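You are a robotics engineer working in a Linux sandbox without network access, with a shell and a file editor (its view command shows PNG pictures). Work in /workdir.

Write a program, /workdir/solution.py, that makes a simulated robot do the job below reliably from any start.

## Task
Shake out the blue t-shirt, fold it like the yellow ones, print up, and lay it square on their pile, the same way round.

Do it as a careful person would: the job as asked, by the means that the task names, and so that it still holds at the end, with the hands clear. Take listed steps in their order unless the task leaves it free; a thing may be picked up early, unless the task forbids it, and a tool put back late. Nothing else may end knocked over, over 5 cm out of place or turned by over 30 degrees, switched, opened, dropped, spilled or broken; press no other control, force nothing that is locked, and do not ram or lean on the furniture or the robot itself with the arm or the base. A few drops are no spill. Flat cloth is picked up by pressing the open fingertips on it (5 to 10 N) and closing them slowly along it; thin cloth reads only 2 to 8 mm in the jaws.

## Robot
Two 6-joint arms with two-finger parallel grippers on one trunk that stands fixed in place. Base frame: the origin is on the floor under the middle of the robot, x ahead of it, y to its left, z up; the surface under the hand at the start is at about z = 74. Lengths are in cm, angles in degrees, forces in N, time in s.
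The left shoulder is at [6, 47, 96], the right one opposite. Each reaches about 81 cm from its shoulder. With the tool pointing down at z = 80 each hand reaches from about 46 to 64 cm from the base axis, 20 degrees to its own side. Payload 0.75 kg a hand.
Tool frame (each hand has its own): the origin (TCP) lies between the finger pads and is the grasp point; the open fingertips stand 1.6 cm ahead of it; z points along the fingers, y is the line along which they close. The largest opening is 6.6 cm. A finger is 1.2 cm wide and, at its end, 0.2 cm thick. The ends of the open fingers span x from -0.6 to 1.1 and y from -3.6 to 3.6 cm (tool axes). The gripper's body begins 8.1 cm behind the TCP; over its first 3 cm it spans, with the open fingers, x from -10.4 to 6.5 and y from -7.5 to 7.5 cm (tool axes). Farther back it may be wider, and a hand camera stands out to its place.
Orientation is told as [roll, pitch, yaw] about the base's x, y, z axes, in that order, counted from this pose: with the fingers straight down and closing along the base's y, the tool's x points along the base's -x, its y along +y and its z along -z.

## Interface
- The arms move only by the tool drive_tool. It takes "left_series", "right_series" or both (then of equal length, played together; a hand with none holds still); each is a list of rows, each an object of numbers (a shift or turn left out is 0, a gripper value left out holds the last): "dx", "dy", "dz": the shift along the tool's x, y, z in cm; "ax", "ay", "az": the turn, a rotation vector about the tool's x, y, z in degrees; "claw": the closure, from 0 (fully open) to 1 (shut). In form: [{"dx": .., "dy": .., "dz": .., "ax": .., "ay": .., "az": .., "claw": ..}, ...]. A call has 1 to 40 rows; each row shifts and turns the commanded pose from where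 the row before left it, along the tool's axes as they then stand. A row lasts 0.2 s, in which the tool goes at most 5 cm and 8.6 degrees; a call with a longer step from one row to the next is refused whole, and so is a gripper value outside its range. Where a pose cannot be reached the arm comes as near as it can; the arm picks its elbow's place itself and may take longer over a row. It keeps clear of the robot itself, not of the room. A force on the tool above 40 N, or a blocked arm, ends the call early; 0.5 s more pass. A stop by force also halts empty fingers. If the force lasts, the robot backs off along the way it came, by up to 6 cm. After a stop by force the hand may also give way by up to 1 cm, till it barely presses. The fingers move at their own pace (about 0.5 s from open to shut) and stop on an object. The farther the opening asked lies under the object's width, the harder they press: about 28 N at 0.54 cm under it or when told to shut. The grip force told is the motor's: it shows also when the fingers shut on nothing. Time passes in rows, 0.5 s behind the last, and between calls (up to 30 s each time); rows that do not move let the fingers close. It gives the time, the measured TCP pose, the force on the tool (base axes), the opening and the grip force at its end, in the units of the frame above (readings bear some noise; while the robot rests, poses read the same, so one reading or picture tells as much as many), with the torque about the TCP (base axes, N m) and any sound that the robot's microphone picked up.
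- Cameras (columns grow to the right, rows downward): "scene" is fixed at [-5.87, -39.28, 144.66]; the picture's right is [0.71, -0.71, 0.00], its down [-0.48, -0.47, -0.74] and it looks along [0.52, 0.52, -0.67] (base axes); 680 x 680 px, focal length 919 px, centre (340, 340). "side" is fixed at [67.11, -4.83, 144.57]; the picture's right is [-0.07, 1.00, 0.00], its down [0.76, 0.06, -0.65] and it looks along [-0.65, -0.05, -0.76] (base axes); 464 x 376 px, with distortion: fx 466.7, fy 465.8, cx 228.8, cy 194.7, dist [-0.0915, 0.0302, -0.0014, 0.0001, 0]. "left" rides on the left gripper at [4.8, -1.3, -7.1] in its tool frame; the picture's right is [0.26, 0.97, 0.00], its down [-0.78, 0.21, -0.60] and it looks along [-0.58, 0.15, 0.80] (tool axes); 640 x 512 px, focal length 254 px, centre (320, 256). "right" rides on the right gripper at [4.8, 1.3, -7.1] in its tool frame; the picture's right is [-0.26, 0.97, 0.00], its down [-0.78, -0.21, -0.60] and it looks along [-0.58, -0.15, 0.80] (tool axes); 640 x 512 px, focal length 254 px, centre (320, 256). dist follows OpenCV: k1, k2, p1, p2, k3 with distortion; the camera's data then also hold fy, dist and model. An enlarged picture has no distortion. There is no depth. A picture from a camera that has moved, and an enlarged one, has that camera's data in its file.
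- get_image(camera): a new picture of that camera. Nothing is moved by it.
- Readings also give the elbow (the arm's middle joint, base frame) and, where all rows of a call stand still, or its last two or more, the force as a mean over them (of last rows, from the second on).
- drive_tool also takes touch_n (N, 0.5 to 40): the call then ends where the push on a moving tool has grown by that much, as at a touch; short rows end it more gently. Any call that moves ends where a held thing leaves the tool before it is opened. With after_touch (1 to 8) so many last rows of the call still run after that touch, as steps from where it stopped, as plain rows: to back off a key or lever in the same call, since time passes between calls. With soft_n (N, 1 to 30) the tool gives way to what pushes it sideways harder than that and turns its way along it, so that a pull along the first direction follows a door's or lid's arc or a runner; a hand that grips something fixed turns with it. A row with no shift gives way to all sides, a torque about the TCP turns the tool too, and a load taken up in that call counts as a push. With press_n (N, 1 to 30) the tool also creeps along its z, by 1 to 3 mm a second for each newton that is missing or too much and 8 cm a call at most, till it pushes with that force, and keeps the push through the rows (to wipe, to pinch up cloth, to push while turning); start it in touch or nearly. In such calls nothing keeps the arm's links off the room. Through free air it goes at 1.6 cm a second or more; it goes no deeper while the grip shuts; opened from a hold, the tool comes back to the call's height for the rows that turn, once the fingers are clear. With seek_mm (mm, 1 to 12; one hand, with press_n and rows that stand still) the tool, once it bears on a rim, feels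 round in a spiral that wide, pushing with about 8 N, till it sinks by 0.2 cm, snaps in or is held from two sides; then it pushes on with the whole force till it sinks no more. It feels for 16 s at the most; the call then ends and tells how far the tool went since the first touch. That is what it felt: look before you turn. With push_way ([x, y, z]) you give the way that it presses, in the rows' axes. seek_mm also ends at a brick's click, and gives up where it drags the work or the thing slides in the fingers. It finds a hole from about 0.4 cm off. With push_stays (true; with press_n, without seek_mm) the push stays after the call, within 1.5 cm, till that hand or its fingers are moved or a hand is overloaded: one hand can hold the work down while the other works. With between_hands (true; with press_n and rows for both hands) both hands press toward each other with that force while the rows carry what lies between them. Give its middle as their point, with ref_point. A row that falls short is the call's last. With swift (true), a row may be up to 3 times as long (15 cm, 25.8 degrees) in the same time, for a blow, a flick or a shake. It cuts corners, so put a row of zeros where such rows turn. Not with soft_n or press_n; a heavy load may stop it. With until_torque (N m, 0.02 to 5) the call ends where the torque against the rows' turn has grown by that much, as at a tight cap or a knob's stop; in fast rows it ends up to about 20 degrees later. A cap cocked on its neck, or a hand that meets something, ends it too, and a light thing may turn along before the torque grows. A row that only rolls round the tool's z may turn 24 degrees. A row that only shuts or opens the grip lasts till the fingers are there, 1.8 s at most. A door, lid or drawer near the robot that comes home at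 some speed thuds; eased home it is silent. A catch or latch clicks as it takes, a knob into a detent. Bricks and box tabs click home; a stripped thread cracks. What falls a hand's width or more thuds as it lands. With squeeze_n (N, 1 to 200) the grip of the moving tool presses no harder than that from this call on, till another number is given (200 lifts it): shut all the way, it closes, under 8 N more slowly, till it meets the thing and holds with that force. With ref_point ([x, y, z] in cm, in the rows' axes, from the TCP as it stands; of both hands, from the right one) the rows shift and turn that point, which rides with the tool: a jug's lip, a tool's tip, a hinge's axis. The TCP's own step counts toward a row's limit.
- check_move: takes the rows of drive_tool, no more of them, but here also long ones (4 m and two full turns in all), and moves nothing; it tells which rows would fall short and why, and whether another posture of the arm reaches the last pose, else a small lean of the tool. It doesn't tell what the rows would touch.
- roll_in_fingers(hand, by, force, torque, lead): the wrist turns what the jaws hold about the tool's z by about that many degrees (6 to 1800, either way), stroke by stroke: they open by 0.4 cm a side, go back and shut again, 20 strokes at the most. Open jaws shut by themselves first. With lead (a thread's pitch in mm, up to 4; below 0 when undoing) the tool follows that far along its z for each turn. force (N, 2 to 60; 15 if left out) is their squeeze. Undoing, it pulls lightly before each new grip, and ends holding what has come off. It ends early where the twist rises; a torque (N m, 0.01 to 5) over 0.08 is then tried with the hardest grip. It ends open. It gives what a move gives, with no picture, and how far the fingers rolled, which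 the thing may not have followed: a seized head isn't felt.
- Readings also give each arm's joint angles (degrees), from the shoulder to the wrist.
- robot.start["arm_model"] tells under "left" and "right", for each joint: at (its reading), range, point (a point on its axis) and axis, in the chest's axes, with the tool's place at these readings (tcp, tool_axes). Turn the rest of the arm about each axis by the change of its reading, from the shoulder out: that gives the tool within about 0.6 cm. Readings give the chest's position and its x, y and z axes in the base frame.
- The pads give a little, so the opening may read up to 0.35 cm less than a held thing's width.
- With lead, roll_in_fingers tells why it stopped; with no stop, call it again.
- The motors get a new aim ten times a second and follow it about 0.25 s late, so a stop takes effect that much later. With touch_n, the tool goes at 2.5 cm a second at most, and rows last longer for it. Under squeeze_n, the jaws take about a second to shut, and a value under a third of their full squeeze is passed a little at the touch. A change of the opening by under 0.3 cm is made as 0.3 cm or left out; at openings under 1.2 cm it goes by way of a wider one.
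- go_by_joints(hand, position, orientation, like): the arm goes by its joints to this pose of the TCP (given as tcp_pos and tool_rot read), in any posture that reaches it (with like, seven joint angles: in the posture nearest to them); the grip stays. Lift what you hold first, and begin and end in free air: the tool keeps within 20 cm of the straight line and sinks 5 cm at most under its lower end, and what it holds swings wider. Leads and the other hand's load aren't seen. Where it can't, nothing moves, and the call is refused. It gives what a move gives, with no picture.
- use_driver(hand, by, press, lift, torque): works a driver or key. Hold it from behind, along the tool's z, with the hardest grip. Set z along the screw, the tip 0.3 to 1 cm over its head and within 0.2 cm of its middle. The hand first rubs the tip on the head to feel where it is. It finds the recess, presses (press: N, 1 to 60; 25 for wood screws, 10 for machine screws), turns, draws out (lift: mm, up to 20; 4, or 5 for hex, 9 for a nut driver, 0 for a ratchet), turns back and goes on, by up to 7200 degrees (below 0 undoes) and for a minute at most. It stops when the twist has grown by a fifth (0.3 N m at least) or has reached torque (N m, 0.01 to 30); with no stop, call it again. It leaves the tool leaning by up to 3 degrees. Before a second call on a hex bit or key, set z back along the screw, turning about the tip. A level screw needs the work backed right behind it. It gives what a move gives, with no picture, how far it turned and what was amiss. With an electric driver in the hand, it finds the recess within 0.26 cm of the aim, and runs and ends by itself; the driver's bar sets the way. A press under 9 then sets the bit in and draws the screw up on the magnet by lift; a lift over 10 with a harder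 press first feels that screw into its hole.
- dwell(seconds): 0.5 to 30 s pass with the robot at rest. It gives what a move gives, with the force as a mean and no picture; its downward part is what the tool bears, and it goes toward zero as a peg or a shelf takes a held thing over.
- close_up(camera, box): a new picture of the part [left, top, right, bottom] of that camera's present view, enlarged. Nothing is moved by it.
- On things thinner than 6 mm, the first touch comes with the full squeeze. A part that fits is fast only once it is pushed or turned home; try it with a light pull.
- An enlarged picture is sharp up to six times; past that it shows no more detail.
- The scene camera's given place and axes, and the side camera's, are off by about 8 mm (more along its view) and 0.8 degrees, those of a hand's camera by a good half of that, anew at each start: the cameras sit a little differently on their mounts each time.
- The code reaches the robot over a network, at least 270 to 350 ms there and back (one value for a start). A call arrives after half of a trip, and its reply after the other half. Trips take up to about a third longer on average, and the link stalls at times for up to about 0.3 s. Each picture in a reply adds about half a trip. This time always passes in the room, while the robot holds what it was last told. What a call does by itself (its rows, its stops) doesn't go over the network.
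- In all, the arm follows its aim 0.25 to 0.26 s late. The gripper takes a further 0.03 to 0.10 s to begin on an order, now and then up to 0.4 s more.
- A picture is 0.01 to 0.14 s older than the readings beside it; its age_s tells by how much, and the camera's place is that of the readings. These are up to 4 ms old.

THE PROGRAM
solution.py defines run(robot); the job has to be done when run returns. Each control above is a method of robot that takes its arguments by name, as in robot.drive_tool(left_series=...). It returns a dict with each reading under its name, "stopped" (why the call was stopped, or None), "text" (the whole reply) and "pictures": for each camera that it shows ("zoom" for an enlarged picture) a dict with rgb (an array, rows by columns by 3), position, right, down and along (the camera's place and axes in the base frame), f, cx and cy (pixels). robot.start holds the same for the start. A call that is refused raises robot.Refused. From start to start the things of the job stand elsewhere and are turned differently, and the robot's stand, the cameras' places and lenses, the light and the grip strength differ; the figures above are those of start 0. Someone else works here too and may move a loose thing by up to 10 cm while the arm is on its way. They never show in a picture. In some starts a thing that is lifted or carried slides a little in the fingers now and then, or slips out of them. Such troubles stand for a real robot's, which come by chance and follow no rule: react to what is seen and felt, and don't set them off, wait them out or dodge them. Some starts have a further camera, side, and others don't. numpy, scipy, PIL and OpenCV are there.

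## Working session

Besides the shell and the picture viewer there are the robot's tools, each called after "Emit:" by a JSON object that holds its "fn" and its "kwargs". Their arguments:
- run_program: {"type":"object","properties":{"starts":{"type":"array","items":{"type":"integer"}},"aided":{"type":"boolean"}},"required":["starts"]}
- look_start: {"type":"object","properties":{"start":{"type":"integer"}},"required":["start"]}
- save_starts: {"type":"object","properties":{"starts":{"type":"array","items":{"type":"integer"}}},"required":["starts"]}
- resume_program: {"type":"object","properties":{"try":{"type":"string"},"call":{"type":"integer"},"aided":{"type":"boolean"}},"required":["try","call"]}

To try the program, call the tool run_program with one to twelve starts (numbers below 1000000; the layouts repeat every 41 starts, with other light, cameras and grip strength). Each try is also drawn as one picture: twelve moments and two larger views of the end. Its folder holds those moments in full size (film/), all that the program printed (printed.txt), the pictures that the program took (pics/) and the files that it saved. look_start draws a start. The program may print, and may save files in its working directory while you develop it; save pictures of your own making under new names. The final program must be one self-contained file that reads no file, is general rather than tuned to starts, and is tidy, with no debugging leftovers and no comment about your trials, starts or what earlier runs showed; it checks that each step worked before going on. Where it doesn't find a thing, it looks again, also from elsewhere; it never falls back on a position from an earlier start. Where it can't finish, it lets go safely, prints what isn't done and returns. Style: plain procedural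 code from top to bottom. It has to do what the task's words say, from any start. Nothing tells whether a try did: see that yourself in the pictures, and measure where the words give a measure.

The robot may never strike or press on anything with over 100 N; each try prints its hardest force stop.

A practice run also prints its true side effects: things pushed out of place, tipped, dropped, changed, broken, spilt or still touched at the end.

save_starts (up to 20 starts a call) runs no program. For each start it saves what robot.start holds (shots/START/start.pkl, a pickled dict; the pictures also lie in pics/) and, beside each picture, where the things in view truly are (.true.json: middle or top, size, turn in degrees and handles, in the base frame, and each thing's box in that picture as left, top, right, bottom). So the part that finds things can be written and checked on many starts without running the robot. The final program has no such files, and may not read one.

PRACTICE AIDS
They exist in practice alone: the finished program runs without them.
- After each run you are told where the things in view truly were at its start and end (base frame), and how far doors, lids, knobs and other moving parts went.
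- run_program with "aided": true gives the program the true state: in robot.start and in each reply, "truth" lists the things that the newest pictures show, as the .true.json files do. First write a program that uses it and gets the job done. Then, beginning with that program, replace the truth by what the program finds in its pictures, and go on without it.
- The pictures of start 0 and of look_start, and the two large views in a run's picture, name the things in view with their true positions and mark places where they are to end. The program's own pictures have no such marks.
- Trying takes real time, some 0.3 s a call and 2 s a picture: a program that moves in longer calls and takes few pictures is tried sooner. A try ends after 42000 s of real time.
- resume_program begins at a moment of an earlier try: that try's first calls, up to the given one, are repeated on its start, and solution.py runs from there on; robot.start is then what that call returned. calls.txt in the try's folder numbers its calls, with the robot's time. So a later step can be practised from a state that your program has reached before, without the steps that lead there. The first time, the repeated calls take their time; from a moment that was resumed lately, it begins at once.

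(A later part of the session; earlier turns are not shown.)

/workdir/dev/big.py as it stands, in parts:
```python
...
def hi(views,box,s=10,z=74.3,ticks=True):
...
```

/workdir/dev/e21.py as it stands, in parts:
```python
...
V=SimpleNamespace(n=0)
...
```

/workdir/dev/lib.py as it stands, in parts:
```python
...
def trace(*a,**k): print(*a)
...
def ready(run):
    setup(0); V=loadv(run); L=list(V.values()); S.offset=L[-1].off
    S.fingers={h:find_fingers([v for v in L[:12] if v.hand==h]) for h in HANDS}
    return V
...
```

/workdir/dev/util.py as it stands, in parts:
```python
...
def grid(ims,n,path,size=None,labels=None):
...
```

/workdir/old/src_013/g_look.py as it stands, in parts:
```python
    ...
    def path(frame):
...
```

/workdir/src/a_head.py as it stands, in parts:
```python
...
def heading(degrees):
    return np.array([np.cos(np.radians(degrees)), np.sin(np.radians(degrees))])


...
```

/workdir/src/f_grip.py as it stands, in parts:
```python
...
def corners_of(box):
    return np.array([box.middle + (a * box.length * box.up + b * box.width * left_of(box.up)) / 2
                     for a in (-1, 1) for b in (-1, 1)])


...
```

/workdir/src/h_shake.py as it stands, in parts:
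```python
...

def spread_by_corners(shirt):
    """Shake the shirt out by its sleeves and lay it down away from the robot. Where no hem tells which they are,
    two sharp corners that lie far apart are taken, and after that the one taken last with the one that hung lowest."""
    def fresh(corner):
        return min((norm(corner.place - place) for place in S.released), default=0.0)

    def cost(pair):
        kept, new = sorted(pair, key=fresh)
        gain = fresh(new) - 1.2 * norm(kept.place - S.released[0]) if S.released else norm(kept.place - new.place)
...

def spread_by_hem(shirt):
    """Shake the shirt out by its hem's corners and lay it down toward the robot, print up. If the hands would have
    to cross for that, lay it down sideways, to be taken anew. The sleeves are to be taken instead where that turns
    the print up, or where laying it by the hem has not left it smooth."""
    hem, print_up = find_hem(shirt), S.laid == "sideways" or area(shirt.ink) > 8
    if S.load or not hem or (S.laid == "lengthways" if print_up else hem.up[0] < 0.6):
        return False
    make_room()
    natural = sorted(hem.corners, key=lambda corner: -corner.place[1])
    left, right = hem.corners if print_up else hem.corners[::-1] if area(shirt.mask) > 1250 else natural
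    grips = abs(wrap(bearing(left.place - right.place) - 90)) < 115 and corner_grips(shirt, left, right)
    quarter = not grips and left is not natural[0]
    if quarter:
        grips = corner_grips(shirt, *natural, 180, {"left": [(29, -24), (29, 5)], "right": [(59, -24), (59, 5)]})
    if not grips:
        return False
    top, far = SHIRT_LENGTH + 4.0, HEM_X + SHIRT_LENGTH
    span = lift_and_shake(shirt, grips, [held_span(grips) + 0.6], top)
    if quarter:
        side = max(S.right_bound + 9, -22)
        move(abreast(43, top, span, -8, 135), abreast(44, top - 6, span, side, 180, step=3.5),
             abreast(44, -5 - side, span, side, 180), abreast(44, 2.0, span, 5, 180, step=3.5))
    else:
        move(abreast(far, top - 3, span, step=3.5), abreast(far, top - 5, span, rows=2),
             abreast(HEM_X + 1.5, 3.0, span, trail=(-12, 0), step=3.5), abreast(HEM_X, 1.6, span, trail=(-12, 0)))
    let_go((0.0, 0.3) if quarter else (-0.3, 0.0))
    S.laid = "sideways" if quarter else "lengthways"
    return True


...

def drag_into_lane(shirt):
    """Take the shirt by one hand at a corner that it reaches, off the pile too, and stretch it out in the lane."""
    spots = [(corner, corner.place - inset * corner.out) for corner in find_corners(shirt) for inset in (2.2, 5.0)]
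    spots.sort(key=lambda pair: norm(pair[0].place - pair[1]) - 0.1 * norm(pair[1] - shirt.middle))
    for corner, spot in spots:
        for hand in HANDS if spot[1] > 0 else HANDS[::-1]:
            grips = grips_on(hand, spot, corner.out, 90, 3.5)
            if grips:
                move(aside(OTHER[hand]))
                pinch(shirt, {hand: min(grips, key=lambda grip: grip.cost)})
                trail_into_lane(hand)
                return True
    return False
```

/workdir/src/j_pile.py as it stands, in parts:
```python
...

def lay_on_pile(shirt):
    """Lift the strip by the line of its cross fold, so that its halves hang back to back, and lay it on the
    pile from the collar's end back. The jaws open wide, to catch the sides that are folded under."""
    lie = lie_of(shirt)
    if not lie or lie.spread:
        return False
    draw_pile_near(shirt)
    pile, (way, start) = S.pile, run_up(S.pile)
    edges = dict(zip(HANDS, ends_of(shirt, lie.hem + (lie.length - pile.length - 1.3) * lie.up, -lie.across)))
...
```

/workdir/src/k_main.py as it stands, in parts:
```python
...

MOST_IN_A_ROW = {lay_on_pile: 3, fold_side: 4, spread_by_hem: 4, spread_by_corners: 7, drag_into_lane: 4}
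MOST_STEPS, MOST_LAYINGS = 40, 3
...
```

Emit:
{"fn": "run_program", "kwargs": {"starts": [164,179,180,182,183,185,186,187,189,191,192,193], "aided": true}}

```text
start 164: the program ran to its end; ended at 984 s after 466 calls; force stops 0; side effects: none; picture: runs/025_start164/film.png
truly, at the start (base frame, cm): blue t-shirt middle [36.7, -9.7, 77.2], its own corners (two of the hem, then the upper outer ends) [[29.1, -7.5, 74.1], [36.2, -9.2, 74.1], [38.1, -20.7, 74.1], [34.0, -0.6, 74.1]], the middle of its top edge [43.9, -14.6, 74.5], 21% lying open; checked napkin middle [40.2, -43.4, 76.5], its own corners [[38.0, -43.2, 75.2], [38.1, -31.9, 74.4], [40.0, -54.7, 77.2], [36.7, -49.5, 74.0]], 19% lying open
truly, at the end (base frame, cm): blue t-shirt middle [53.5, -7.2, 75.6], its own corners (two of the hem, then the upper outer ends) [[56.4, 0.9, 74.6], [57.5, -0.5, 74.8], [50.1, -6.1, 74.5], [40.5, -7.7, 77.5]], the middle of its top edge [46.5, -10.9, 77.1], 38% lying open; folded yellow t-shirt middle [45.3, 36.5, 77.1], turned -77.0 degrees; folded yellow t-shirt middle [45.7, 37.1, 75.0], turned -82.0 degrees; checked napkin middle [40.2, -43.4, 76.5], its own corners [[38.0, -43.2, 75.2], [38.1, -31.9, 74.4], [40.0, -54.7, 77.2], [36.7, -49.5, 74.0]], 19% lying open
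Folding the shirt anew: forced
Looking again: the right hand cannot reach [ 70. -14. 122.]
Looking again: the left hand cannot reach [ 34. -22. 120.]
Looking again: the cloth slipped out
Not done: the blue shirt is not folded and on the pile

start 179: the program ran to its end; ended at 992 s after 458 calls; force stops 0; side effects: none; picture: runs/025_start179/film.png
truly, at the start (base frame, cm): blue t-shirt middle [38.1, -15.1, 77.2], its own corners (two of the hem, then the upper outer ends) [[30.3, -14.3, 74.1], [37.5, -14.7, 74.1], [41.5, -25.6, 74.1], [33.9, -6.7, 74.1]], the middle of its top edge [46.1, -18.7, 74.5], 21% lying open; checked napkin middle [40.2, -53.4, 76.5], its own corners [[38.0, -53.2, 75.2], [38.1, -41.9, 74.4], [40.0, -64.7, 77.2], [36.7, -59.5, 74.0]], 19% lying open; folded yellow t-shirt middle [45.5, 21.5, 77.1], turned -96.0 degrees; folded yellow t-shirt middle [46.4, 20.0, 75.0], turned -98.0 degrees
truly, at the end (base frame, cm): blue t-shirt middle [44.0, 20.9, 79.6], its own corners (two of the hem, then the upper outer ends) [[52.3, 28.0, 78.7], [50.5, 11.1, 78.9], [49.6, 20.5, 79.0], [51.4, 25.6, 79.5]], the middle of its top edge [55.7, 18.2, 78.3], 30% lying open; folded yellow t-shirt middle [45.3, 20.7, 77.1], turned -100.0 degrees; folded yellow t-shirt middle [45.5, 20.1, 75.0], turned -99.0 degrees; checked napkin middle [40.2, -53.4, 76.5], its own corners [[38.0, -53.2, 75.2], [38.1, -41.9, 74.4], [40.0, -64.7, 77.2], [36.7, -59.5, 74.0]], 19% lying open
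Folding the shirt anew: forced
The blue shirt lies folded on the pile.

start 180: the program ran to its end; ended at 944 s after 440 calls; force stops 0; side effects: none; picture: runs/025_start180/film.png
truly, at the start (base frame, cm): blue t-shirt middle [35.2, -14.4, 77.2], its own corners (two of the hem, then the upper outer ends) [[27.3, -15.1, 74.1], [34.5, -14.0, 74.1], [40.4, -24.1, 74.1], [29.4, -6.8, 74.1]], the middle of its top edge [43.6, -16.4, 74.5], 21% lying open; folded yellow t-shirt middle [40.9, 22.2, 77.1], turned -74.0 degrees; folded yellow t-shirt middle [42.2, 22.3, 75.0], turned -76.0 degrees; checked napkin middle [35.2, -48.4, 76.5], its own corners [[33.0, -48.2, 75.2], [33.1, -36.9, 74.4], [35.0, -59.7, 77.2], [31.7, -54.5, 74.0]], 19% lying open
truly, at the end (base frame, cm): blue t-shirt middle [40.0, 23.0, 79.8], its own corners (two of the hem, then the upper outer ends) [[45.1, 27.3, 78.5], [44.6, 23.3, 78.3], [44.4, 24.5, 78.5], [46.2, 26.0, 79.0]], the middle of its top edge [51.6, 27.1, 78.4], 28% lying open; folded yellow t-shirt middle [41.2, 21.7, 77.1], turned -72.0 degrees; folded yellow t-shirt middle [42.7, 22.3, 75.0], turned -72.0 degrees; checked napkin middle [35.2, -48.4, 76.5], its own corners [[33.0, -48.2, 75.2], [33.1, -36.9, 74.4], [35.0, -59.7, 77.2], [31.7, -54.5, 74.0]], 19% lying open
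Folding the shirt anew: forced
Looking again: the right hand cannot reach [56.  5. 80.]
The blue shirt lies folded on the pile.

start 182: the program ran to its end; ended at 877 s after 401 calls; force stops 0; side effects: none; picture: runs/025_start182/film.png
truly, at the start (base frame, cm): blue t-shirt middle [38.3, -9.4, 77.2], its own corners (two of the hem, then the upper outer ends) [[30.3, -9.3, 74.1], [37.6, -9.0, 74.1], [42.5, -19.6, 74.1], [33.3, -1.3, 74.1]], the middle of its top edge [46.5, -12.2, 74.5], 21% lying open; checked napkin middle [40.2, -43.4, 76.5], its own corners [[38.0, -43.2, 75.2], [38.1, -31.9, 74.4], [40.0, -54.7, 77.2], [36.7, -49.5, 74.0]], 19% lying open; folded yellow t-shirt middle [45.5, 38.2, 77.1], turned -85.0 degrees; folded yellow t-shirt middle [46.8, 37.8, 75.0], turned -87.0 degrees
truly, at the end (base frame, cm): blue t-shirt middle [44.1, 38.0, 79.7], its own corners (two of the hem, then the upper outer ends) [[49.8, 41.8, 80.1], [50.9, 33.4, 78.8], [49.3, 39.6, 78.2], [49.7, 41.6, 79.8]], the middle of its top edge [55.8, 39.9, 78.3], 29% lying open; folded yellow t-shirt middle [45.1, 38.1, 77.1], turned -84.0 degrees; folded yellow t-shirt middle [46.7, 38.9, 75.0], turned -84.0 degrees; checked napkin middle [40.2, -43.4, 76.5], its own corners [[38.0, -43.2, 75.2], [38.1, -31.9, 74.4], [40.0, -54.7, 77.2], [36.7, -49.5, 74.0]], 19% lying open
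Folding the shirt anew: forced
The blue shirt lies folded on the pile.

start 183: the program ran to its end; ended at 689 s after 324 calls; force stops 0; side effects: none; picture: runs/025_start183/film.png
truly, at the start (base frame, cm): blue t-shirt middle [36.6, -10.3, 77.2], its own corners (two of the hem, then the upper outer ends) [[28.7, -11.1, 74.1], [35.9, -9.9, 74.1], [41.9, -19.9, 74.1], [30.7, -2.8, 74.1]], the middle of its top edge [45.0, -12.1, 74.5], 20% lying open; checked napkin middle [40.2, -43.4, 76.5], its own corners [[38.0, -43.2, 75.2], [38.1, -31.9, 74.4], [40.0, -54.7, 77.2], [36.7, -49.5, 74.0]], 19% lying open; folded yellow t-shirt middle [45.9, 31.1, 77.1], turned -78.0 degrees; folded yellow t-shirt middle [47.3, 31.2, 75.0], turned -81.0 degrees
truly, at the end (base frame, cm): blue t-shirt middle [45.5, 30.9, 79.8], its own corners (two of the hem, then the upper outer ends) [[50.1, 38.1, 78.4], [49.9, 29.8, 78.4], [50.6, 31.2, 78.2], [49.9, 37.2, 78.7]], the middle of its top edge [58.7, 32.9, 77.2], 30% lying open; folded yellow t-shirt middle [46.5, 30.7, 77.1], turned -79.0 degrees; folded yellow t-shirt middle [46.9, 31.5, 75.0], turned -78.0 degrees; checked napkin middle [40.2, -43.4, 76.5], its own corners [[38.0, -43.2, 75.2], [38.1, -31.9, 74.4], [40.0, -54.7, 77.2], [36.7, -49.5, 74.0]], 19% lying open
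Folding the shirt anew: it is creased and forced
The blue shirt lies folded on the pile.

start 185: the program ran to its end; ended at 874 s after 419 calls; force stops 0; side effects: none; picture: runs/025_start185/film.png
truly, at the start (base frame, cm): blue t-shirt middle [32.5, 0.4, 77.2], its own corners (two of the hem, then the upper outer ends) [[24.7, 1.2, 74.1], [31.9, 0.8, 74.1], [35.8, -10.2, 74.1], [28.4, 8.9, 74.1]], the middle of its top edge [40.4, -3.2, 74.5], 20% lying open; folded yellow t-shirt middle [40.8, 30.6, 77.1], turned -79.0 degrees; folded yellow t-shirt middle [42.2, 30.7, 75.0], turned -82.0 degrees; checked napkin middle [35.2, -43.4, 76.5], its own corners [[33.0, -43.2, 75.2], [33.1, -31.9, 74.4], [35.0, -54.7, 77.2], [31.7, -49.5, 74.0]], 19% lying open
truly, at the end (base frame, cm): blue t-shirt middle [39.3, 30.1, 79.8], its own corners (two of the hem, then the upper outer ends) [[42.1, 36.8, 78.3], [43.3, 25.4, 78.7], [44.8, 30.5, 79.9], [43.6, 36.6, 78.3]], the middle of its top edge [52.3, 33.0, 78.0], 30% lying open; folded yellow t-shirt middle [40.5, 30.4, 77.1], turned -78.0 degrees; folded yellow t-shirt middle [41.8, 31.2, 75.0], turned -78.0 degrees; checked napkin middle [35.2, -43.4, 76.5], its own corners [[33.0, -43.2, 75.2], [33.1, -31.9, 74.4], [35.0, -54.7, 77.2], [31.7, -49.5, 74.0]], 19% lying open
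Folding the shirt anew: forced
The blue shirt lies folded on the pile.

start 186: the program ran to its end; ended at 683 s after 312 calls; force stops 0; side effects: none; picture: runs/025_start186/film.png
truly, at the start (base frame, cm): blue t-shirt middle [41.0, -4.7, 77.2], its own corners (two of the hem, then the upper outer ends) [[33.2, -6.3, 74.1], [40.2, -4.5, 74.1], [47.3, -13.8, 74.1], [34.4, 2.1, 74.1]], the middle of its top edge [49.6, -5.7, 74.5], 21% lying open; folded yellow t-shirt middle [45.4, 32.9, 77.1], turned -92.0 degrees; folded yellow t-shirt middle [46.4, 31.8, 75.0], turned -95.0 degrees; checked napkin middle [40.2, -43.4, 76.5], its own corners [[38.0, -43.2, 75.2], [38.1, -31.9, 74.4], [40.0, -54.7, 77.2], [36.7, -49.5, 74.0]], 19% lying open
truly, at the end (base frame, cm): blue t-shirt middle [44.6, 33.4, 79.9], its own corners (two of the hem, then the upper outer ends) [[49.0, 38.1, 78.9], [49.4, 28.5, 78.8], [51.7, 32.9, 78.2], [50.9, 37.1, 78.9]], the middle of its top edge [57.5, 32.4, 78.3], 29% lying open; folded yellow t-shirt middle [45.0, 33.2, 77.1], turned -96.0 degrees; folded yellow t-shirt middle [46.5, 32.8, 75.0], turned -96.0 degrees; checked napkin middle [40.2, -43.4, 76.5], its own corners [[38.0, -43.2, 75.2], [38.1, -31.9, 74.4], [40.0, -54.7, 77.2], [36.7, -49.5, 74.0]], 19% lying open
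Folding the shirt anew: forced
The blue shirt lies folded on the pile.

start 187: the program ran to its end; ended at 944 s after 442 calls; force stops 0; side effects: none; picture: runs/025_start187/film.png
truly, at the start (base frame, cm): blue t-shirt middle [38.9, -9.9, 77.2], its own corners (two of the hem, then the upper outer ends) [[31.0, -9.4, 74.1], [38.3, -9.5, 74.1], [42.7, -20.3, 74.1], [34.3, -1.6, 74.1]], the middle of its top edge [47.0, -13.1, 74.5], 21% lying open; checked napkin middle [40.2, -43.4, 76.5], its own corners [[38.0, -43.2, 75.2], [38.1, -31.9, 74.4], [40.0, -54.7, 77.2], [36.7, -49.5, 74.0]], 19% lying open; folded yellow t-shirt middle [45.4, 38.0, 77.1], turned -89.0 degrees
truly, at the end (base frame, cm): blue t-shirt middle [48.0, -1.4, 75.1], its own corners (two of the hem, then the upper outer ends) [[26.2, 1.7, 74.2], [26.7, 0.3, 75.0], [58.4, -8.1, 74.1], [59.6, 2.0, 74.1]], the middle of its top edge [67.2, -3.9, 74.2], 47% lying open; folded yellow t-shirt middle [44.3, 38.1, 77.1], turned -92.0 degrees; folded yellow t-shirt middle [45.9, 38.2, 75.0], turned -92.0 degrees; checked napkin middle [40.2, -43.4, 76.5], its own corners [[38.0, -43.2, 75.2], [38.1, -31.9, 74.4], [40.0, -54.7, 77.2], [36.7, -49.5, 74.0]], 19% lying open
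Folding the shirt anew: forced
Not done: the blue shirt is not folded and on the pile

start 189: the program ran to its end; ended at 672 s after 317 calls; force stops 0; side effects: none; picture: runs/025_start189/film.png
truly, at the start (base frame, cm): blue t-shirt middle [40.0, -10.1, 77.2], its own corners (two of the hem, then the upper outer ends) [[32.3, -8.2, 74.1], [39.4, -9.6, 74.1], [41.7, -21.0, 74.1], [37.0, -1.1, 74.1]], the middle of its top edge [47.3, -14.8, 74.5], 21% lying open; folded yellow t-shirt middle [45.8, 18.7, 77.1], turned -84.0 degrees; checked napkin middle [40.2, -53.4, 76.5], its own corners [[38.0, -53.2, 75.2], [38.1, -41.9, 74.4], [40.0, -64.7, 77.2], [36.7, -59.5, 74.0]], 19% lying open; folded yellow t-shirt middle [47.2, 18.4, 75.0], turned -86.0 degrees
truly, at the end (base frame, cm): blue t-shirt middle [43.3, 18.2, 79.9], its own corners (two of the hem, then the upper outer ends) [[49.5, 23.6, 78.3], [46.8, 19.5, 79.3], [48.6, 13.1, 78.2], [49.1, 24.0, 78.6]], the middle of its top edge [56.7, 18.4, 78.2], 30% lying open; folded yellow t-shirt middle [44.3, 17.7, 77.1], turned -88.0 degrees; folded yellow t-shirt middle [45.8, 18.1, 75.0], turned -87.0 degrees; checked napkin middle [40.2, -53.4, 76.5], its own corners [[38.0, -53.2, 75.2], [38.1, -41.9, 74.4], [40.0, -64.7, 77.2], [36.7, -59.5, 74.0]], 19% lying open
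Folding the shirt anew: forced
Looking again: the shirt has been moved
Not done: the blue shirt is folded, but it is creased

start 191: the program ran to its end; ended at 831 s after 392 calls; force stops 0; side effects: none; picture: runs/025_start191/film.png
truly, at the start (base frame, cm): blue t-shirt middle [35.8, -11.8, 77.2], its own corners (two of the hem, then the upper outer ends) [[28.1, -9.8, 74.1], [35.2, -11.3, 74.1], [37.5, -22.7, 74.1], [32.9, -2.8, 74.1]], the middle of its top edge [43.1, -16.5, 74.5], 21% lying open; checked napkin middle [35.2, -48.4, 76.5], its own corners [[33.0, -48.2, 75.2], [33.1, -36.9, 74.4], [35.0, -59.7, 77.2], [31.7, -54.5, 74.0]], 19% lying open; folded yellow t-shirt middle [40.4, 28.8, 77.1], turned -88.0 degrees; folded yellow t-shirt middle [41.5, 28.1, 75.0], turned -91.0 degrees
truly, at the end (base frame, cm): blue t-shirt middle [39.7, 29.3, 79.5], its own corners (two of the hem, then the upper outer ends) [[47.9, 36.0, 78.3], [46.9, 26.7, 79.8], [46.2, 29.9, 78.8], [45.0, 32.9, 79.5]], the middle of its top edge [51.1, 27.7, 78.3], 29% lying open; folded yellow t-shirt middle [40.4, 29.2, 77.1], turned -89.0 degrees; folded yellow t-shirt middle [42.2, 29.4, 75.0], turned -89.0 degrees; checked napkin middle [35.2, -48.4, 76.5], its own corners [[33.0, -48.2, 75.2], [33.1, -36.9, 74.4], [35.0, -59.7, 77.2], [31.7, -54.5, 74.0]], 19% lying open
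Folding the shirt anew: forced
The blue shirt lies folded on the pile.

start 192: the program ran to its end; ended at 627 s after 305 calls; force stops 0; side effects: none; picture: runs/025_start192/film.png
truly, at the start (base frame, cm): blue t-shirt middle [31.8, -11.5, 77.2], its own corners (two of the hem, then the upper outer ends) [[24.4, -14.4, 74.1], [31.0, -11.4, 74.1], [39.5, -19.4, 74.1], [24.2, -5.9, 74.1]], the middle of its top edge [40.5, -11.1, 74.5], 20% lying open; folded yellow t-shirt middle [41.0, 33.1, 77.1], turned -104.0 degrees; folded yellow t-shirt middle [41.7, 32.0, 75.0], turned -107.0 degrees; checked napkin middle [35.2, -43.4, 76.5], its own corners [[33.0, -43.2, 75.2], [33.1, -31.9, 74.4], [35.0, -54.7, 77.2], [31.7, -49.5, 74.0]], 19% lying open
truly, at the end (base frame, cm): blue t-shirt middle [50.0, -3.5, 74.8], its own corners (two of the hem, then the upper outer ends) [[60.4, 15.4, 75.5], [39.7, 18.1, 74.2], [41.4, -7.1, 74.1], [55.2, -19.0, 76.2]], the middle of its top edge [50.0, -17.8, 74.7], 67% lying open; folded yellow t-shirt middle [41.8, 32.2, 77.1], turned -92.0 degrees; folded yellow t-shirt middle [43.0, 32.0, 75.0], turned -93.0 degrees; checked napkin middle [35.2, -43.4, 76.5], its own corners [[33.0, -43.2, 75.2], [33.1, -31.9, 74.4], [35.0, -54.7, 77.2], [31.7, -49.5, 74.0]], 19% lying open
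Folding the shirt anew: forced
Looking again: the right hand cannot reach [ 70. -14. 122.]
Looking again: an arm fell short
Looking again: an arm fell short
Looking again: an arm fell short
Looking again: an arm fell short
Looking again: an arm fell short
Looking again: an arm fell short
Looking again: an arm fell short
Looking again: an arm fell short
Looking again: an arm fell short
Not done: the blue shirt is not folded and on the pile

start 193: the program ran to its end; ended at 833 s after 390 calls; force stops 0; side effects: none; picture: runs/025_start193/film.png
truly, at the start (base frame, cm): blue t-shirt middle [37.4, -8.7, 77.2], its own corners (two of the hem, then the upper outer ends) [[29.9, -11.3, 74.1], [36.7, -8.6, 74.1], [44.9, -16.8, 74.1], [30.0, -2.8, 74.1]], the middle of its top edge [46.1, -8.6, 74.5], 21% lying open; folded yellow t-shirt middle [45.7, 37.4, 77.1], turned -81.0 degrees; folded yellow t-shirt middle [47.1, 37.3, 75.0], turned -84.0 degrees; checked napkin middle [40.2, -43.4, 76.5], its own corners [[38.0, -43.2, 75.2], [38.1, -31.9, 74.4], [40.0, -54.7, 77.2], [36.7, -49.5, 74.0]], 19% lying open
truly, at the end (base frame, cm): blue t-shirt middle [50.8, -1.5, 75.4], its own corners (two of the hem, then the upper outer ends) [[42.5, -7.4, 74.9], [57.8, -21.0, 74.2], [32.8, -11.5, 74.4], [61.8, 16.6, 77.7]], the middle of its top edge [45.6, 9.1, 74.2], 49% lying open; folded yellow t-shirt middle [45.3, 37.2, 77.1], turned -79.0 degrees; checked napkin middle [40.2, -43.4, 76.5], its own corners [[38.0, -43.2, 75.2], [38.1, -31.9, 74.4], [40.0, -54.7, 77.2], [36.7, -49.5, 74.0]], 19% lying open
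Folding the shirt anew: forced
Looking again: the left hand cannot reach [ 70.  11. 122.]
Looking again: an arm fell short
Looking again: an arm fell short
Looking again: an arm fell short
Looking again: an arm fell short
Looking again: an arm fell short
Not done: the blue shirt is not folded and on the pile
```

```bash
cd /workdir; for d in runs/025_*; do echo "${d:9} $(grep -E '^STEP|^top |^MISHAP|^pinch' $d/trace.txt | awk '/^STEP/{s=$2} /^pinch/{printf "%s ",s} /^top/{printf "t "} /^MISHAP/{printf "! "}' | sed -e 's/spread_by_corners/C/g;s/spread_by_hem/H/g;s/fold_side/F/g;s/lay_on_pile/L/g;s/drag_into_lane/D/g;s/ //g')"; grep '^top ' $d/trace.txt | cut -c5-100 | sed 's/^/        /'; done; cd dev; cat > t65.py <<'E'
# all layings of traced runs: overhead view with the pile's outline
from lib import *
import big
ims=[];lab=[]
for d in sorted(glob.glob(f'/workdir/runs/{sys.argv[1]}_*')):
    run=os.path.basename(d); txt=open(d+'/trace.txt').read(); V=ready(run); pos=[m.start() for m in re.finditer('\ntop ',txt)]
    for k in range(2):
        if k>=len(pos): ims.append(np.zeros((4,4,3),np.uint8)); lab.append(''); continue
        t=txt[:pos[k]]; n=int(re.findall(r'#(\d+)',t)[-1]); P=[l for l in t.split('\n') if l.startswith('pile')]
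        c=np.array(P[-1].split('[')[1].split(']')[0].split(),float); a=float(P[-1].split(']')[1].split()[0]); h,l,w=map(float,P[0].split(']')[1].split()[1:4])
        pl=SimpleNamespace(middle=c,up=heading(a),length=l,width=w); box=(c[0]-15,c[0]+15,c[1]-14,c[1]+14); im=big.hi([V[j] for j in sorted(V) if j<=n][-2:],box,9,z=79.,ticks=False)
        cv2.polylines(im,[((np.array([box[3],box[1]])-corners_of(pl)[[0,1,3,2]][:,::-1])*9).round().astype(np.int32)],True,(255,255,255),1)
        ims.append(im); lab.append(f'{run[9:]} {k+1}')
grid(ims,6,'/workdir/v/a.jpg',labels=lab)
E
python3 t65.py 025
```

```text
start164 CHFFLtDCCH!CHFCCCCCCH!CC!C
        [-11.76 -10.08  11.48  10.11] 1.50 22.59 19.89 0.95 [-5.35 -0.85] 1.17 2.33 1.65
start179 CHFFLtDCCCHHCCHHHCHFFLt
        [-12.51 -11.01  11.71   9.58] -2.50 23.52 20.10 0.93 [-5.47  0.07] 1.72 2.47 1.75
        [-12.39 -10.95  11.6   10.38] -3.50 23.78 20.55 0.92 [-5.4   0.43] 1.52 3.44 1.72
start180 CHFFLtDCCCH!CCHCHCHFFLt
        [-11.94  -9.81  11.7   10.86] 3.00 22.98 20.12 0.95 [-5.12 -1.69] 1.29 2.58 2.05
        [-11.56  -8.55  12.11  10.51] 5.00 23.41 18.19 0.95 [-5.81 -0.36] 1.44 2.76 2.27
start182 CHFFLtDCCCHHCCCCHFFLt
        [-12.05  -9.17  12.36   9.75] 1.00 23.95 18.73 0.95 [-5.49  0.09] 1.17 2.43 2.27
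        [-12.3   -9.81  12.18   9.65] -0.50 23.80 19.23 0.95 [-5.74  0.05] 0.71 3.32 2.36
start183 CHFFLtDCCCCHFFLt
        [-11.44  -9.77  12.4   10.7 ] 0.50 23.49 20.11 0.94 [-4.79 -1.13] 1.18 3.46 3.57
        [-11.93  -9.72  12.26  10.65] 1.50 23.76 20.06 0.94 [-5.92 -0.69] 1.48 3.57 2.83
start185 CHFFLtDCCCCCCCDCCHFFLt
        [-11.78 -11.18  11.93  10.11] 2.00 23.12 20.92 0.91 [-5.9   0.34] 1.68 2.93 2.34
        [-12.05 -10.17  12.67  10.54] 4.50 24.59 19.82 0.93 [-6.07 -0.91] 1.62 3.57 2.26
start186 CHFFLtDCCHCHFFLt
        [-12.18 -10.16  11.89  10.18] 0.00 23.66 19.99 0.94 [-5.55 -0.2 ] 0.98 1.98 1.74
        [-11.89 -10.6   12.8   10.35] -4.00 24.23 20.13 0.90 [-6.67 -0.26] 1.99 3.32 2.15
start187 CHFFLtDCCCHCCCCCHHHCHFF
        [-11.7  -10.58  11.59   9.51] -2.00 23.01 19.66 0.95 [-5.29 -0.63] 0.77 2.39 1.62
start189 CHFFLtDC!CCCHFFLt
        [-12.05  -9.51  11.62   8.96] 0.00 23.27 18.31 0.93 [-5.41 -0.46] 0.09 2.64 2.94
        [-11.93  -9.46  12.34  10.5 ] 1.00 23.82 19.80 0.93 [-6.35 -0.62] 1.17 3.89 3.61
start191 CHFFLtDCCHCCCCCHFFLt
        [-12.07 -11.19  11.82   9.63] -3.00 23.52 20.42 0.92 [-5.71  0.29] 1.62 3.26 3.19
        [-12.13 -10.86  11.63  10.94] -4.00 23.23 21.00 0.90 [-6.21 -0.95] 1.81 3.32 1.80
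start192 CHFFLtDCCH!!!!!!!!!!CCCC
        [-12.1  -10.47  11.76  10.33] 0.50 23.31 20.41 0.93 [-5.63 -0.08] 1.30 2.01 1.89
start193 CHFFLtDCCCCCH!!!!!!CCCCC
        [-12.89 -10.08  11.28  10.13] -1.00 23.53 19.86 0.93 [-5.36  0.18] 1.27 2.14 1.90
```

View /workdir/v/a.jpg

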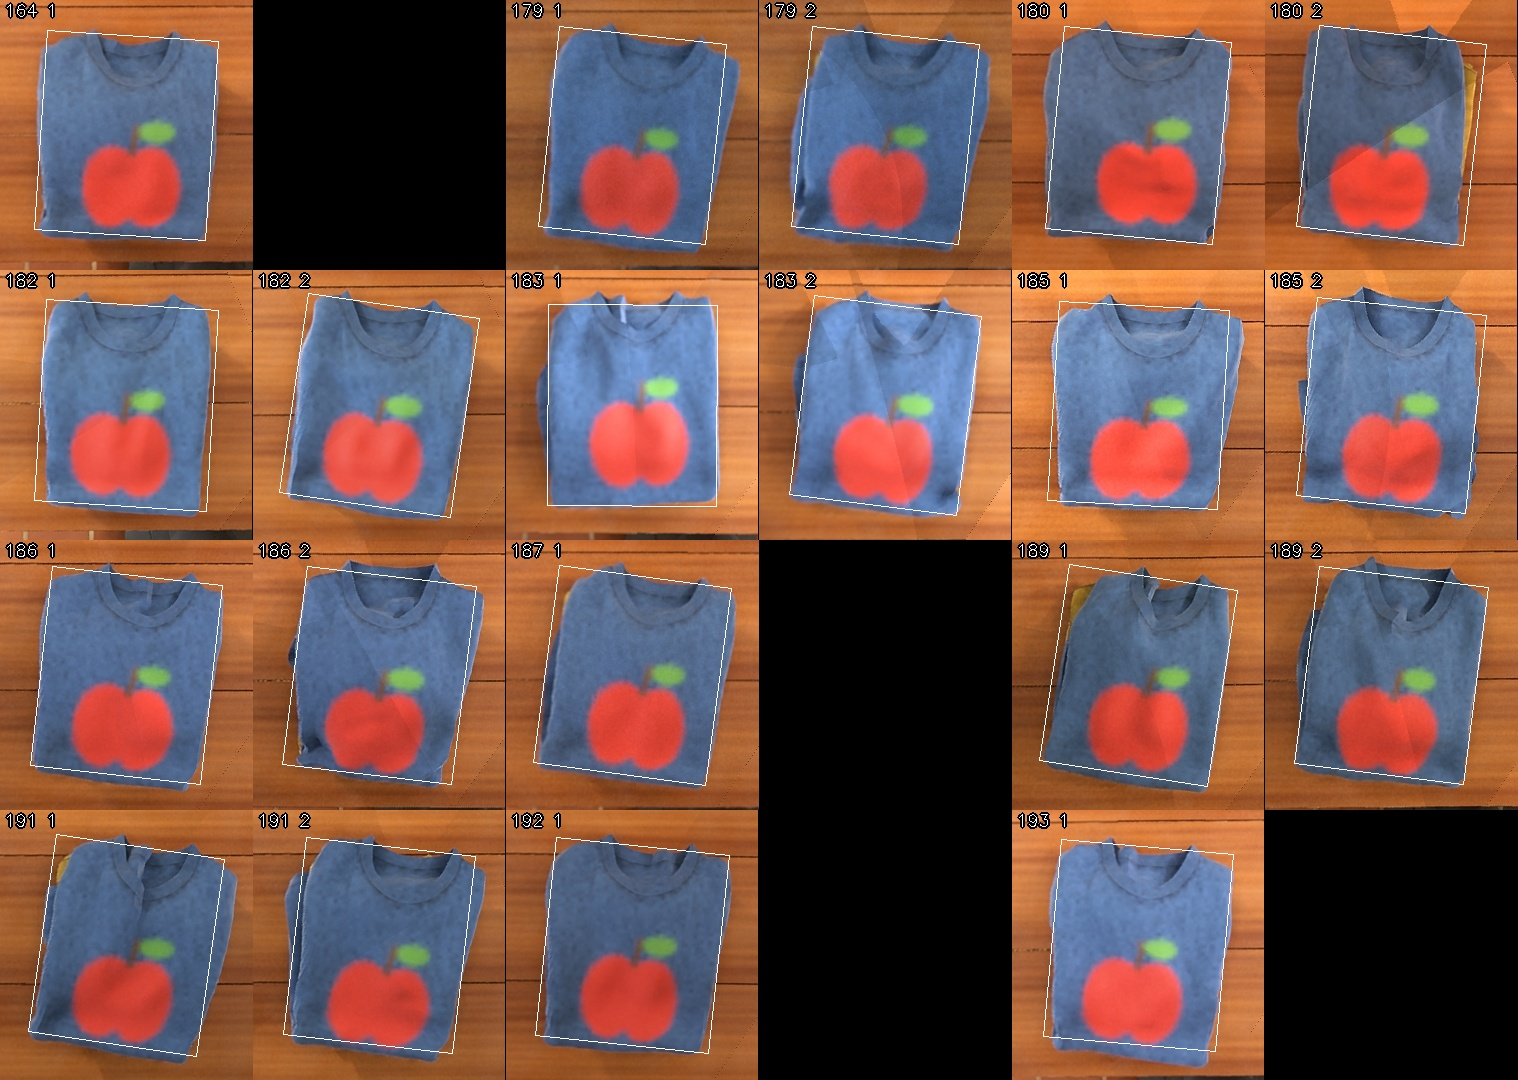

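```bash
cd /workdir; grep -n -B14 -A32 -m1 "^MISHAP" runs/025_start192/trace.txt | grep -v "own \[" | cut -c1-260; echo ......; grep -n -B3 -A14 -m1 "^MISHAP" runs/025_start193/trace.txt | grep -v "own \["| cut -c1-360
```

```text
710-      r goal [36.1 14.  74.9] err [0.2 0.4 1.4] tilt 31 F [-5.4, -9.6, 13.8] w 3.52
712-#213 move 5  real 5547 t 443.2 
713-      l goal [61.4 14.  75.3] err [1.  0.4 0.8] tilt 19 F [13.5, -4.4, 11.3] w 0.22
714-      r goal [37.4 13.  75.2] err [-0.4  1.1  1.1] tilt 32 F [2.8, 12.4, 11.7] w 0.22
716-#214 move 19  real 5660 t 447.9 
717-      l goal [ 38.2  11.  122.9] err [ 0.4 -0.8 -2.6] tilt 29 F [0.4, 0.7, -3.2] w 0.18
718-      r goal [ 39.2 -14.5 122.8] err [ 0.9  0.3 -2.4] tilt 35 F [7.9, 5.2, 5.3] w 0.22
720-#215 move 9  real 5727 t 450.7 
721-      l goal [ 38.1  11.  124.8] err [ 0.5 -1.1 -2.1] tilt 33 F [6.8, -9.1, 8.1] w 0.18
722-      r goal [ 39.1 -14.6 124.7] err [ 0.8  0.4 -2.3] tilt 37 F [7.6, 4.8, 3.7] w 0.22
724:MISHAP the right hand cannot reach [ 70. -14. 122.]
725-#216 move 11  real 5863 t 453.9 
726-      l goal [38.1 11.  80. ] err [-0.   0.2  2.4] tilt 35 F [0.2, -0.6, 2.0] w 0.18
727-      r goal [ 39.1 -14.6  80. ] err [-0.3  0.2  2.5] tilt 42 F [0.6, 0.2, 2.3] w 0.22
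728-      !! right hand out of reach, approached as far as the arm can row 10 (row 10: joint 6 at its end (1 is at the shoulder); short by 0.4 cm and 1.0 degrees)
730-#217 move 40  real 5979 t 456.2 
731-      l goal [38.1 11.  91.4] err [-0.5  0.4 -5.9] tilt 33 F [-0.9, 0.3, -4.2] w 3.00
732-      r goal [ 39.1 -14.6  91.4] err [ 0.2  0.2 -6. ] tilt 42 F [0.4, -0.5, -4.1] w 3.02
733-      !! right hand out of reach, approached as far as the arm can row 7 (row 7: joint 6 at its end (1 is at the shoulder); short by 0.1 cm and 4.0 degrees)
735-#218 move 33 time_s: 457.8
736-left_tcp_pos: [37.79, 12.82, 85.48]
737-left_tool_rot: [-28.0, -18.8, 50.8]
738-left_ft_force: [-0.9, 0.5, -3.8]
739-left_moment: [-0.14, 0.0, -0.15]
740-left_grip_width: 4.92
741-left_finger_force: 0.0
742-left_joint angles: [57.4, 20.8, 0.0, 110.3, -46.5, 35.0, 139.1]
743-left_elbow: [14.8, 33.31, 121.9]
744-right_tcp_pos: [38.98, -14.0, 85.31]
745-right_tool_rot: [-39.1, -15.2, 165.2]
746-right_ft_force: [-0.8, -0.3, -3 real 6010 t 457.8 
747-      l goal [37.7 11.4 85.7] err [0. 0. 0.] tilt 33 F [-0.9, 0.5, -3.8] w 4.92
748-      r goal [ 39.4 -14.4  85.6] err [0. 0. 0.] tilt 42 F [-0.8, -0.3, -3.4] w 4.92
749-      !! right hand out of reach, approached as far as the arm can row 1 (row 1: joint 6 at its end (1 is at the shoulder); short by 0.2 cm and 4.0 degrees)
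751-MISHAP an arm fell short
752-#219 move 5 time_s: 459.4
753-left_tcp_pos: [37.88, 12.77, 87.32]
754-left_tool_rot: [-27.8, -19.0, 51.0]
755-left_ft_force: [0.4, 1.4, -3.6]
756-left_moment: [-0.14, -0.01, -0.1]
......
926-      l goal [ 39.2  11.8 124.6] err [ 0.8 -1.  -2.6] tilt 46 F [4.8, -3.0, 3.0] w 0.24
927-      r goal [ 38.2 -13.6 124.9] err [ 0.6  0.8 -1.8] tilt 29 F [0.3, 0.7, -2.6] w 0.24
929:MISHAP the left hand cannot reach [ 70.  11. 122.]
930-#270 move 40  real 7753 t 577.7 
931-      l goal [39.2 11.8 94.9] err [ 0.1 -0.1 -0.5] tilt 55 F [1.9, -0.4, 3.1] w 0.22
932-      r goal [ 38.2 -13.6  95. ] err [0.1 0.1 0.1] tilt 32 F [0.3, 1.0, 2.9] w 0.24
934-#271 move 20  real 7901 t 582.7 
935-      l goal [39.2 11.8 80. ] err [-0.1  0.  -0.9] tilt 47 F [-4.4, 3.9, 2.4] w 0.22
936-      r goal [ 38.2 -13.6  80. ] err [0.3 0.3 1.2] tilt 35 F [1.2, 0.6, 2.3] w 0.24
937-      !! right hand out of reach, approached as far as the arm can row 20 (row 20: joint 6 at its end (1 is at the shoulder); short by 0.9 cm and 5.0 degrees)
939-#272 move 40  real 7979 t 585.0 
940-      l goal [39.2 11.8 91.2] err [-0.1 -0.1 -8.1] tilt 48 F [6.5, -2.3, -3.5] w 3.04
941-      r goal [ 38.2 -13.6  91.2] err [ 0.2  0.4 -6.7] tilt 37 F [1.0, 2.1, -4.8] w 2.98
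942-      !! right hand out of reach, approached as far as the arm can row 7 (row 7: joint 6 at its end (1 is at the shoulder); short by 0.1 cm and 5.0 degrees)
```

```bash
cd /workdir; for s in 191 189 183 164 179 180 182 185 186 187 192 193; do echo "== $s $(grep -B400 -m1 '^lay ' runs/025_start$s/trace.txt | grep '^pile' | tail -1 | cut -c6-26) $(grep -m1 '^lay ' runs/025_start$s/trace.txt | cut -c1-22)"; grep -m1 -A8 '^lay ' runs/025_start$s/trace.txt | sed -n '3,5p' | cut -c7-170; done; sed -n 1,14p dev/e17.py | cut -c1-200
```

```text
== 191 [40.25 21.26] -8.25 2 lay 21.90 23.90 -8.11 
l goal [ 55.8  26.4 103.5] err [-0.2 -0.4 -0.6] tilt 48 F [-11.1, -2.4, -2.8] w 0.62
r goal [ 53.4  12.5 104.1] err [-0.4  0.6 -1.3] tilt 73 F [-7.7, -4.7, 1.6] w 0.59
own [[51.5, 24.2, 85.6], [53.7, 18.2, 84.8], [53.2, 22.4, 85.9], [52.5, 25.9, 87.5]] neck [56.6, 21.1, 82.0] open 0.11
== 189 [40.7  20.19] -8.83 2 lay 21.90 23.90 -9.43 
l goal [ 56.4  25.1 103.5] err [-0.2 -0.7 -0.7] tilt 47 F [-13.6, -0.9, -3.8] w 0.68
r goal [ 53.8  11.3 104.2] err [-0.6  0.8 -1.5] tilt 70 F [-7.8, -3.4, -0.2] w 0.72
own [[49.9, 21.3, 86.1], [54.2, 15.8, 83.9], [53.2, 18.5, 86.7], [52.8, 21.1, 88.6]] neck [61.0, 17.8, 82.6] open 0.12
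== 183 [39.59 20.91] -0.34 2 lay 22.04 22.54 -0.09 
l goal [ 52.9  28.1 103.1] err [-0.2 -0.5 -0.7] tilt 47 F [-8.1, -2.1, -1.9] w 0.59
r goal [ 52.3  14.  103.5] err [-0.5  0.5 -1.6] tilt 81 F [-7.4, -4.2, 1.9] w 0.68
own [[48.5, 24.4, 86.0], [51.8, 21.2, 85.6], [48.7, 23.0, 86.8], [50.4, 24.7, 87.2]] neck [55.8, 22.8, 81.2] open 0.11
== 164 [39.2  23.01] -3.61 2 lay 21.93 21.43 -3.33 
l goal [ 51.9  29.5 103.5] err [-0.3 -0.5 -0.5] tilt 47 F [-9.7, -1.4, -2.6] w 0.62
r goal [ 50.5  15.4 104. ] err [-0.6  0.7 -1.6] tilt 79 F [-7.1, -5.3, 1.8] w 0.66
own [[46.6, 26.8, 86.6], [49.3, 22.4, 84.9], [47.7, 25.3, 86.6], [47.6, 26.4, 87.9]] neck [52.3, 25.3, 82.3] open 0.11
== 179 [39.71 21.17] -6.20 2 lay 22.10 24.10 -5.47 
l goal [ 55.2  26.8 103.7] err [-0.2 -0.9 -0.4] tilt 47 F [-10.6, -3.4, -2.9] w 0.64
r goal [ 53.3  12.9 104.3] err [-1.   0.6 -1. ] tilt 75 F [-0.6, 3.8, 0.6] w 0.64
own [[50.0, 21.7, 86.8], [53.0, 18.7, 85.3], [52.3, 22.2, 88.7], [54.5, 24.4, 87.3]] neck [56.6, 19.2, 82.5] open 0.1
== 180 [40.55 22.73] -5.42 2 lay 22.27 21.27 -3.92 
l goal [ 53.1  28.8 103.9] err [-0.3 -0.4 -0.6] tilt 47 F [-8.9, -1.3, -2.2] w 0.68
r goal [ 51.3  14.8 104.4] err [-0.2  0.4 -1.6] tilt 77 F [-7.7, -4.9, 1.8] w 0.62
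own [[51.8, 27.8, 85.0], [51.0, 21.2, 85.4], [51.9, 20.3, 85.6], [50.2, 25.2, 88.3]] neck [54.1, 23.1, 81.9] open 0.11
== 182 [38.68 20.57] -3.66 2 lay 22.13 24.13 -2.92 
l goal [ 53.9  26.9 103.2] err [-0.2 -0.4 -0.7] tilt 47 F [-8.7, -1.1, -1.6] w 0.67
r goal [ 52.6  12.9 103.8] err [-0.7  0.8 -1.7] tilt 75 F [-7.7, -5.7, 0.4] w 0.65
own [[51.2, 22.1, 85.2], [51.9, 18.4, 84.9], [51.8, 20.4, 85.7], [53.4, 24.6, 85.8]] neck [57.2, 21.5, 81.4] open 0.1
== 185 [39.74 20.39] -3.25 2 lay 21.96 23.96 -3.87 
l goal [ 54.9  26.8 103.1] err [-0.6 -0.3 -0.8] tilt 47 F [-9.7, -1.8, -2.5] w 0.68
r goal [ 53.6  12.8 103.6] err [-0.8  0.7 -1.9] tilt 77 F [-9.3, -4.7, 1.6] w 0.67
own [[51.0, 22.8, 85.0], [54.1, 19.9, 84.6], [53.6, 20.8, 85.0], [52.7, 22.3, 85.4]] neck [60.8, 21.6, 82.1] open 0.11
== 186 [40.74 21.84] -6.28 2 lay 21.99 22.49 -6.25 
l goal [ 54.7  27.6 103.1] err [-0.4 -0.6 -0.7] tilt 47 F [-11.9, -4.0, -3.5] w 0.58
r goal [ 52.7  13.6 103.6] err [-0.9  0.8 -1.5] tilt 76 F [-7.6, -3.8, 0.7] w 0.56
own [[52.9, 23.0, 85.8], [52.1, 20.5, 84.4], [53.2, 22.2, 85.9], [54.8, 24.0, 86.4]] neck [59.8, 20.4, 82.6] open 0.11
== 187 [39.39 23.09] -7.56 2 lay 21.92 22.92 -7.64 
l goal [ 53.9  28.5 103.5] err [-0.  -0.2 -0.7] tilt 48 F [-9.0, -1.5, -2.0] w 0.65
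r goal [ 51.7  14.5 104. ] err [-0.1  1.  -1.8] tilt 79 F [-6.9, -4.1, 2.3] w 0.68
own [[52.8, 25.2, 85.8], [52.8, 20.2, 84.1], [52.0, 21.7, 86.4], [50.0, 24.7, 88.2]] neck [56.3, 23.1, 81.8] open 0.11
== 192 [39.81 21.9 ] -6.05 2 lay 21.99 23.49 -6.62 
l goal [ 54.8  27.6 103.1] err [-0.3 -0.4 -0.7] tilt 47 F [-8.9, -0.2, -2.5] w 0.70
r goal [ 52.8  13.6 103.6] err [-0.3  0.5 -1.2] tilt 79 F [-1.5, -0.4, 1.3] w 0.62
own [[50.2, 25.1, 85.1], [50.7, 19.4, 84.3], [51.4, 19.7, 85.9], [50.4, 24.2, 86.8]] neck [56.6, 20.5, 81.4] open 0.11
== 193 [39.5  22.17] -5.10 2 lay 21.76 22.76 -7.01 
l goal [ 53.7  28.2 103.3] err [-0.1 -0.5 -0.8] tilt 47 F [-9.7, -3.1, -2.9] w 0.66
r goal [ 52.   14.2 103.9] err [-0.6  0.5 -1.4] tilt 77 F [-8.0, -4.0, 1.5] w 0.64
own [[49.1, 23.5, 85.5], [51.5, 20.2, 84.9], [49.2, 22.5, 86.7], [50.9, 22.5, 85.5]] neck [55.0, 21.7, 81.4] open 0.09


import json
V=SimpleNamespace()
_run=run; _flaws=flaws_on_pile
def truth(tag):
    b=blue() or {}; y=[t for t in S.reading.get('truth') or [] if 'yellow' in t['name'] and t['foot_top_z'][1]>77]
    if y: V.y=y[0]
    trace('truth',json.dumps(dict(tag=tag,blue=b,pile=getattr(V,'y',None))))
def pat(sign):
    pile=S.pile; inward=-sign*left_of(pile.up)
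    for lean in (0,-6,6,-12,12,20):
        for flip in (0,180):
            frame=tilted(tool_axes([0,0,bearing(inward)+flip]),inward,lean)
```

```bash
cd /workdir; for s in 192 193 164 180; do echo == $s; awk '/^pinch/{p=$0} /^hem/{h=$0} /^MISHAP.*cannot/{print h; print p; print}' runs/025_start$s/trace.txt; grep -m1 "^calibration" -A1 runs/025_start$s/trace.txt | cut -c1-260; done; grep -A22 -m1 "^#218 move" runs/025_start192/trace.txt >/dev/null; grep "right_joint angles\|left_joint angles" runs/025_start192/trace.txt | head -8; grep -c "out of reach" runs/02[0-5]_*/trace.txt | grep -v ":0"
```

```text
== 192
hem 18.70 273 [49.94 16.4 ]
pinch [(array([63. , 14.9]), -45, 18), (array([36.5, 14.7]), 52, 30)]
MISHAP the right hand cannot reach [ 70. -14. 122.]
calibration 1984 0.77 447 74.00 {'left': array([ 0.13,  0.18, -0.96,  1.87, -2.39,  1.99, -0.  , -0.17, -0.1 ,  0.24, -0.02, -0.29]), 'right': array([-0.89, -0.13, -0.12,  0.34,  0.57,  2.5 , -0.4 ,  0.1 ,  0.01,  0.18,  0.26, -0.22])}
pile [41.96 32.24] -15.87 3.50 22.19 19.28 -31.60
== 193
hem 19.80 93 [ 50.39 -16.92]
pinch [(array([ 37.9, -17. ]), -64, 39), (array([ 63.8, -15.8]), 33, 18)]
MISHAP the left hand cannot reach [ 70.  11. 122.]
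calibration 1910 0.78 562 74.05 {'left': array([ 0.43,  0.35, -0.64, -2.7 ,  1.54,  3.68,  0.26, -0.29, -0.08, -0.13,  0.13, -0.17]), 'right': array([ 0.28,  0.29, -0.8 ,  0.37, -0.49, -0.71,  0.43,  0.54, -0.06,  0.24,  0.11, -0.55])}
pile [45.35 37.36] 8.62 4.00 21.96 19.14 -31.40
== 164
hem 23.63 267 [51.12 15.44]
pinch [(array([64.3, 12.4]), -50, 27), (array([37.6, 14.7]), 40, 33)]
MISHAP the right hand cannot reach [ 70. -14. 122.]
hem 29.42 180 [62.59 -4.51]
pinch [(array([63.4,  4.8]), -44, 39), (array([ 61.6, -18.1]), 37, 9)]
MISHAP the left hand cannot reach [ 34. -22. 120.]
calibration 2539 0.79 838 73.97 {'left': array([-0.53,  0.11, -0.08,  1.28, -0.03,  1.58, -0.09,  0.02,  0.01,  0.32, -0.28, -0.69]), 'right': array([ 1.66,  0.35, -0.17, -4.29, -1.34, -1.42,  0.12,  0.36, -0.  ,  0.04, -0.01, -0.11])}
pile [45.23 35.87] 13.47 4.00 22.13 19.06 -31.60
== 180
hem 18.03 192 [63.04  4.39]
pinch [(array([59.2, 18.7]), -31, 3), (array([64.2, -7.8]), 45, 33)]
MISHAP the right hand cannot reach [56.  5. 80.]
calibration 2088 0.89 402 74.01 {'left': array([-0.13,  0.21, -0.32,  0.83, -0.87, -1.46, -0.07, -0.67, -0.02, -0.06,  0.52, -0.47]), 'right': array([ 0.27,  0.25, -0.38, -1.25, -0.01,  0.53, -0.01, -0.12, -0.04,  0.45,  0.53, -0.53])}
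pile [41.32 22.13] 16.14 4.00 22.47 18.64 -36.60
left_joint angles: [57.4, 20.8, 0.0, 110.3, -46.5, 35.0, 139.1]
left_joint angles: [57.4, 18.9, 0.0, 109.1, -43.5, 37.6, 135.4]
left_joint angles: [57.4, 17.3, 0.0, 108.4, -41.5, 39.4, 133.0]
left_joint angles: [57.4, 15.8, 0.0, 107.2, -39.6, 41.4, 130.4]
left_joint angles: [57.4, 14.9, 0.0, 106.5, -38.4, 42.8, 128.9]
left_joint angles: [57.6, 14.0, 0.0, 105.7, -37.3, 44.2, 127.6]
left_joint angles: [57.6, 13.4, 0.0, 105.1, -36.5, 45.1, 126.5]
left_joint angles: [57.6, 13.4, 0.0, 105.0, -36.4, 45.2, 126.4]
runs/025_start192/trace.txt:12
runs/025_start193/trace.txt:7
```

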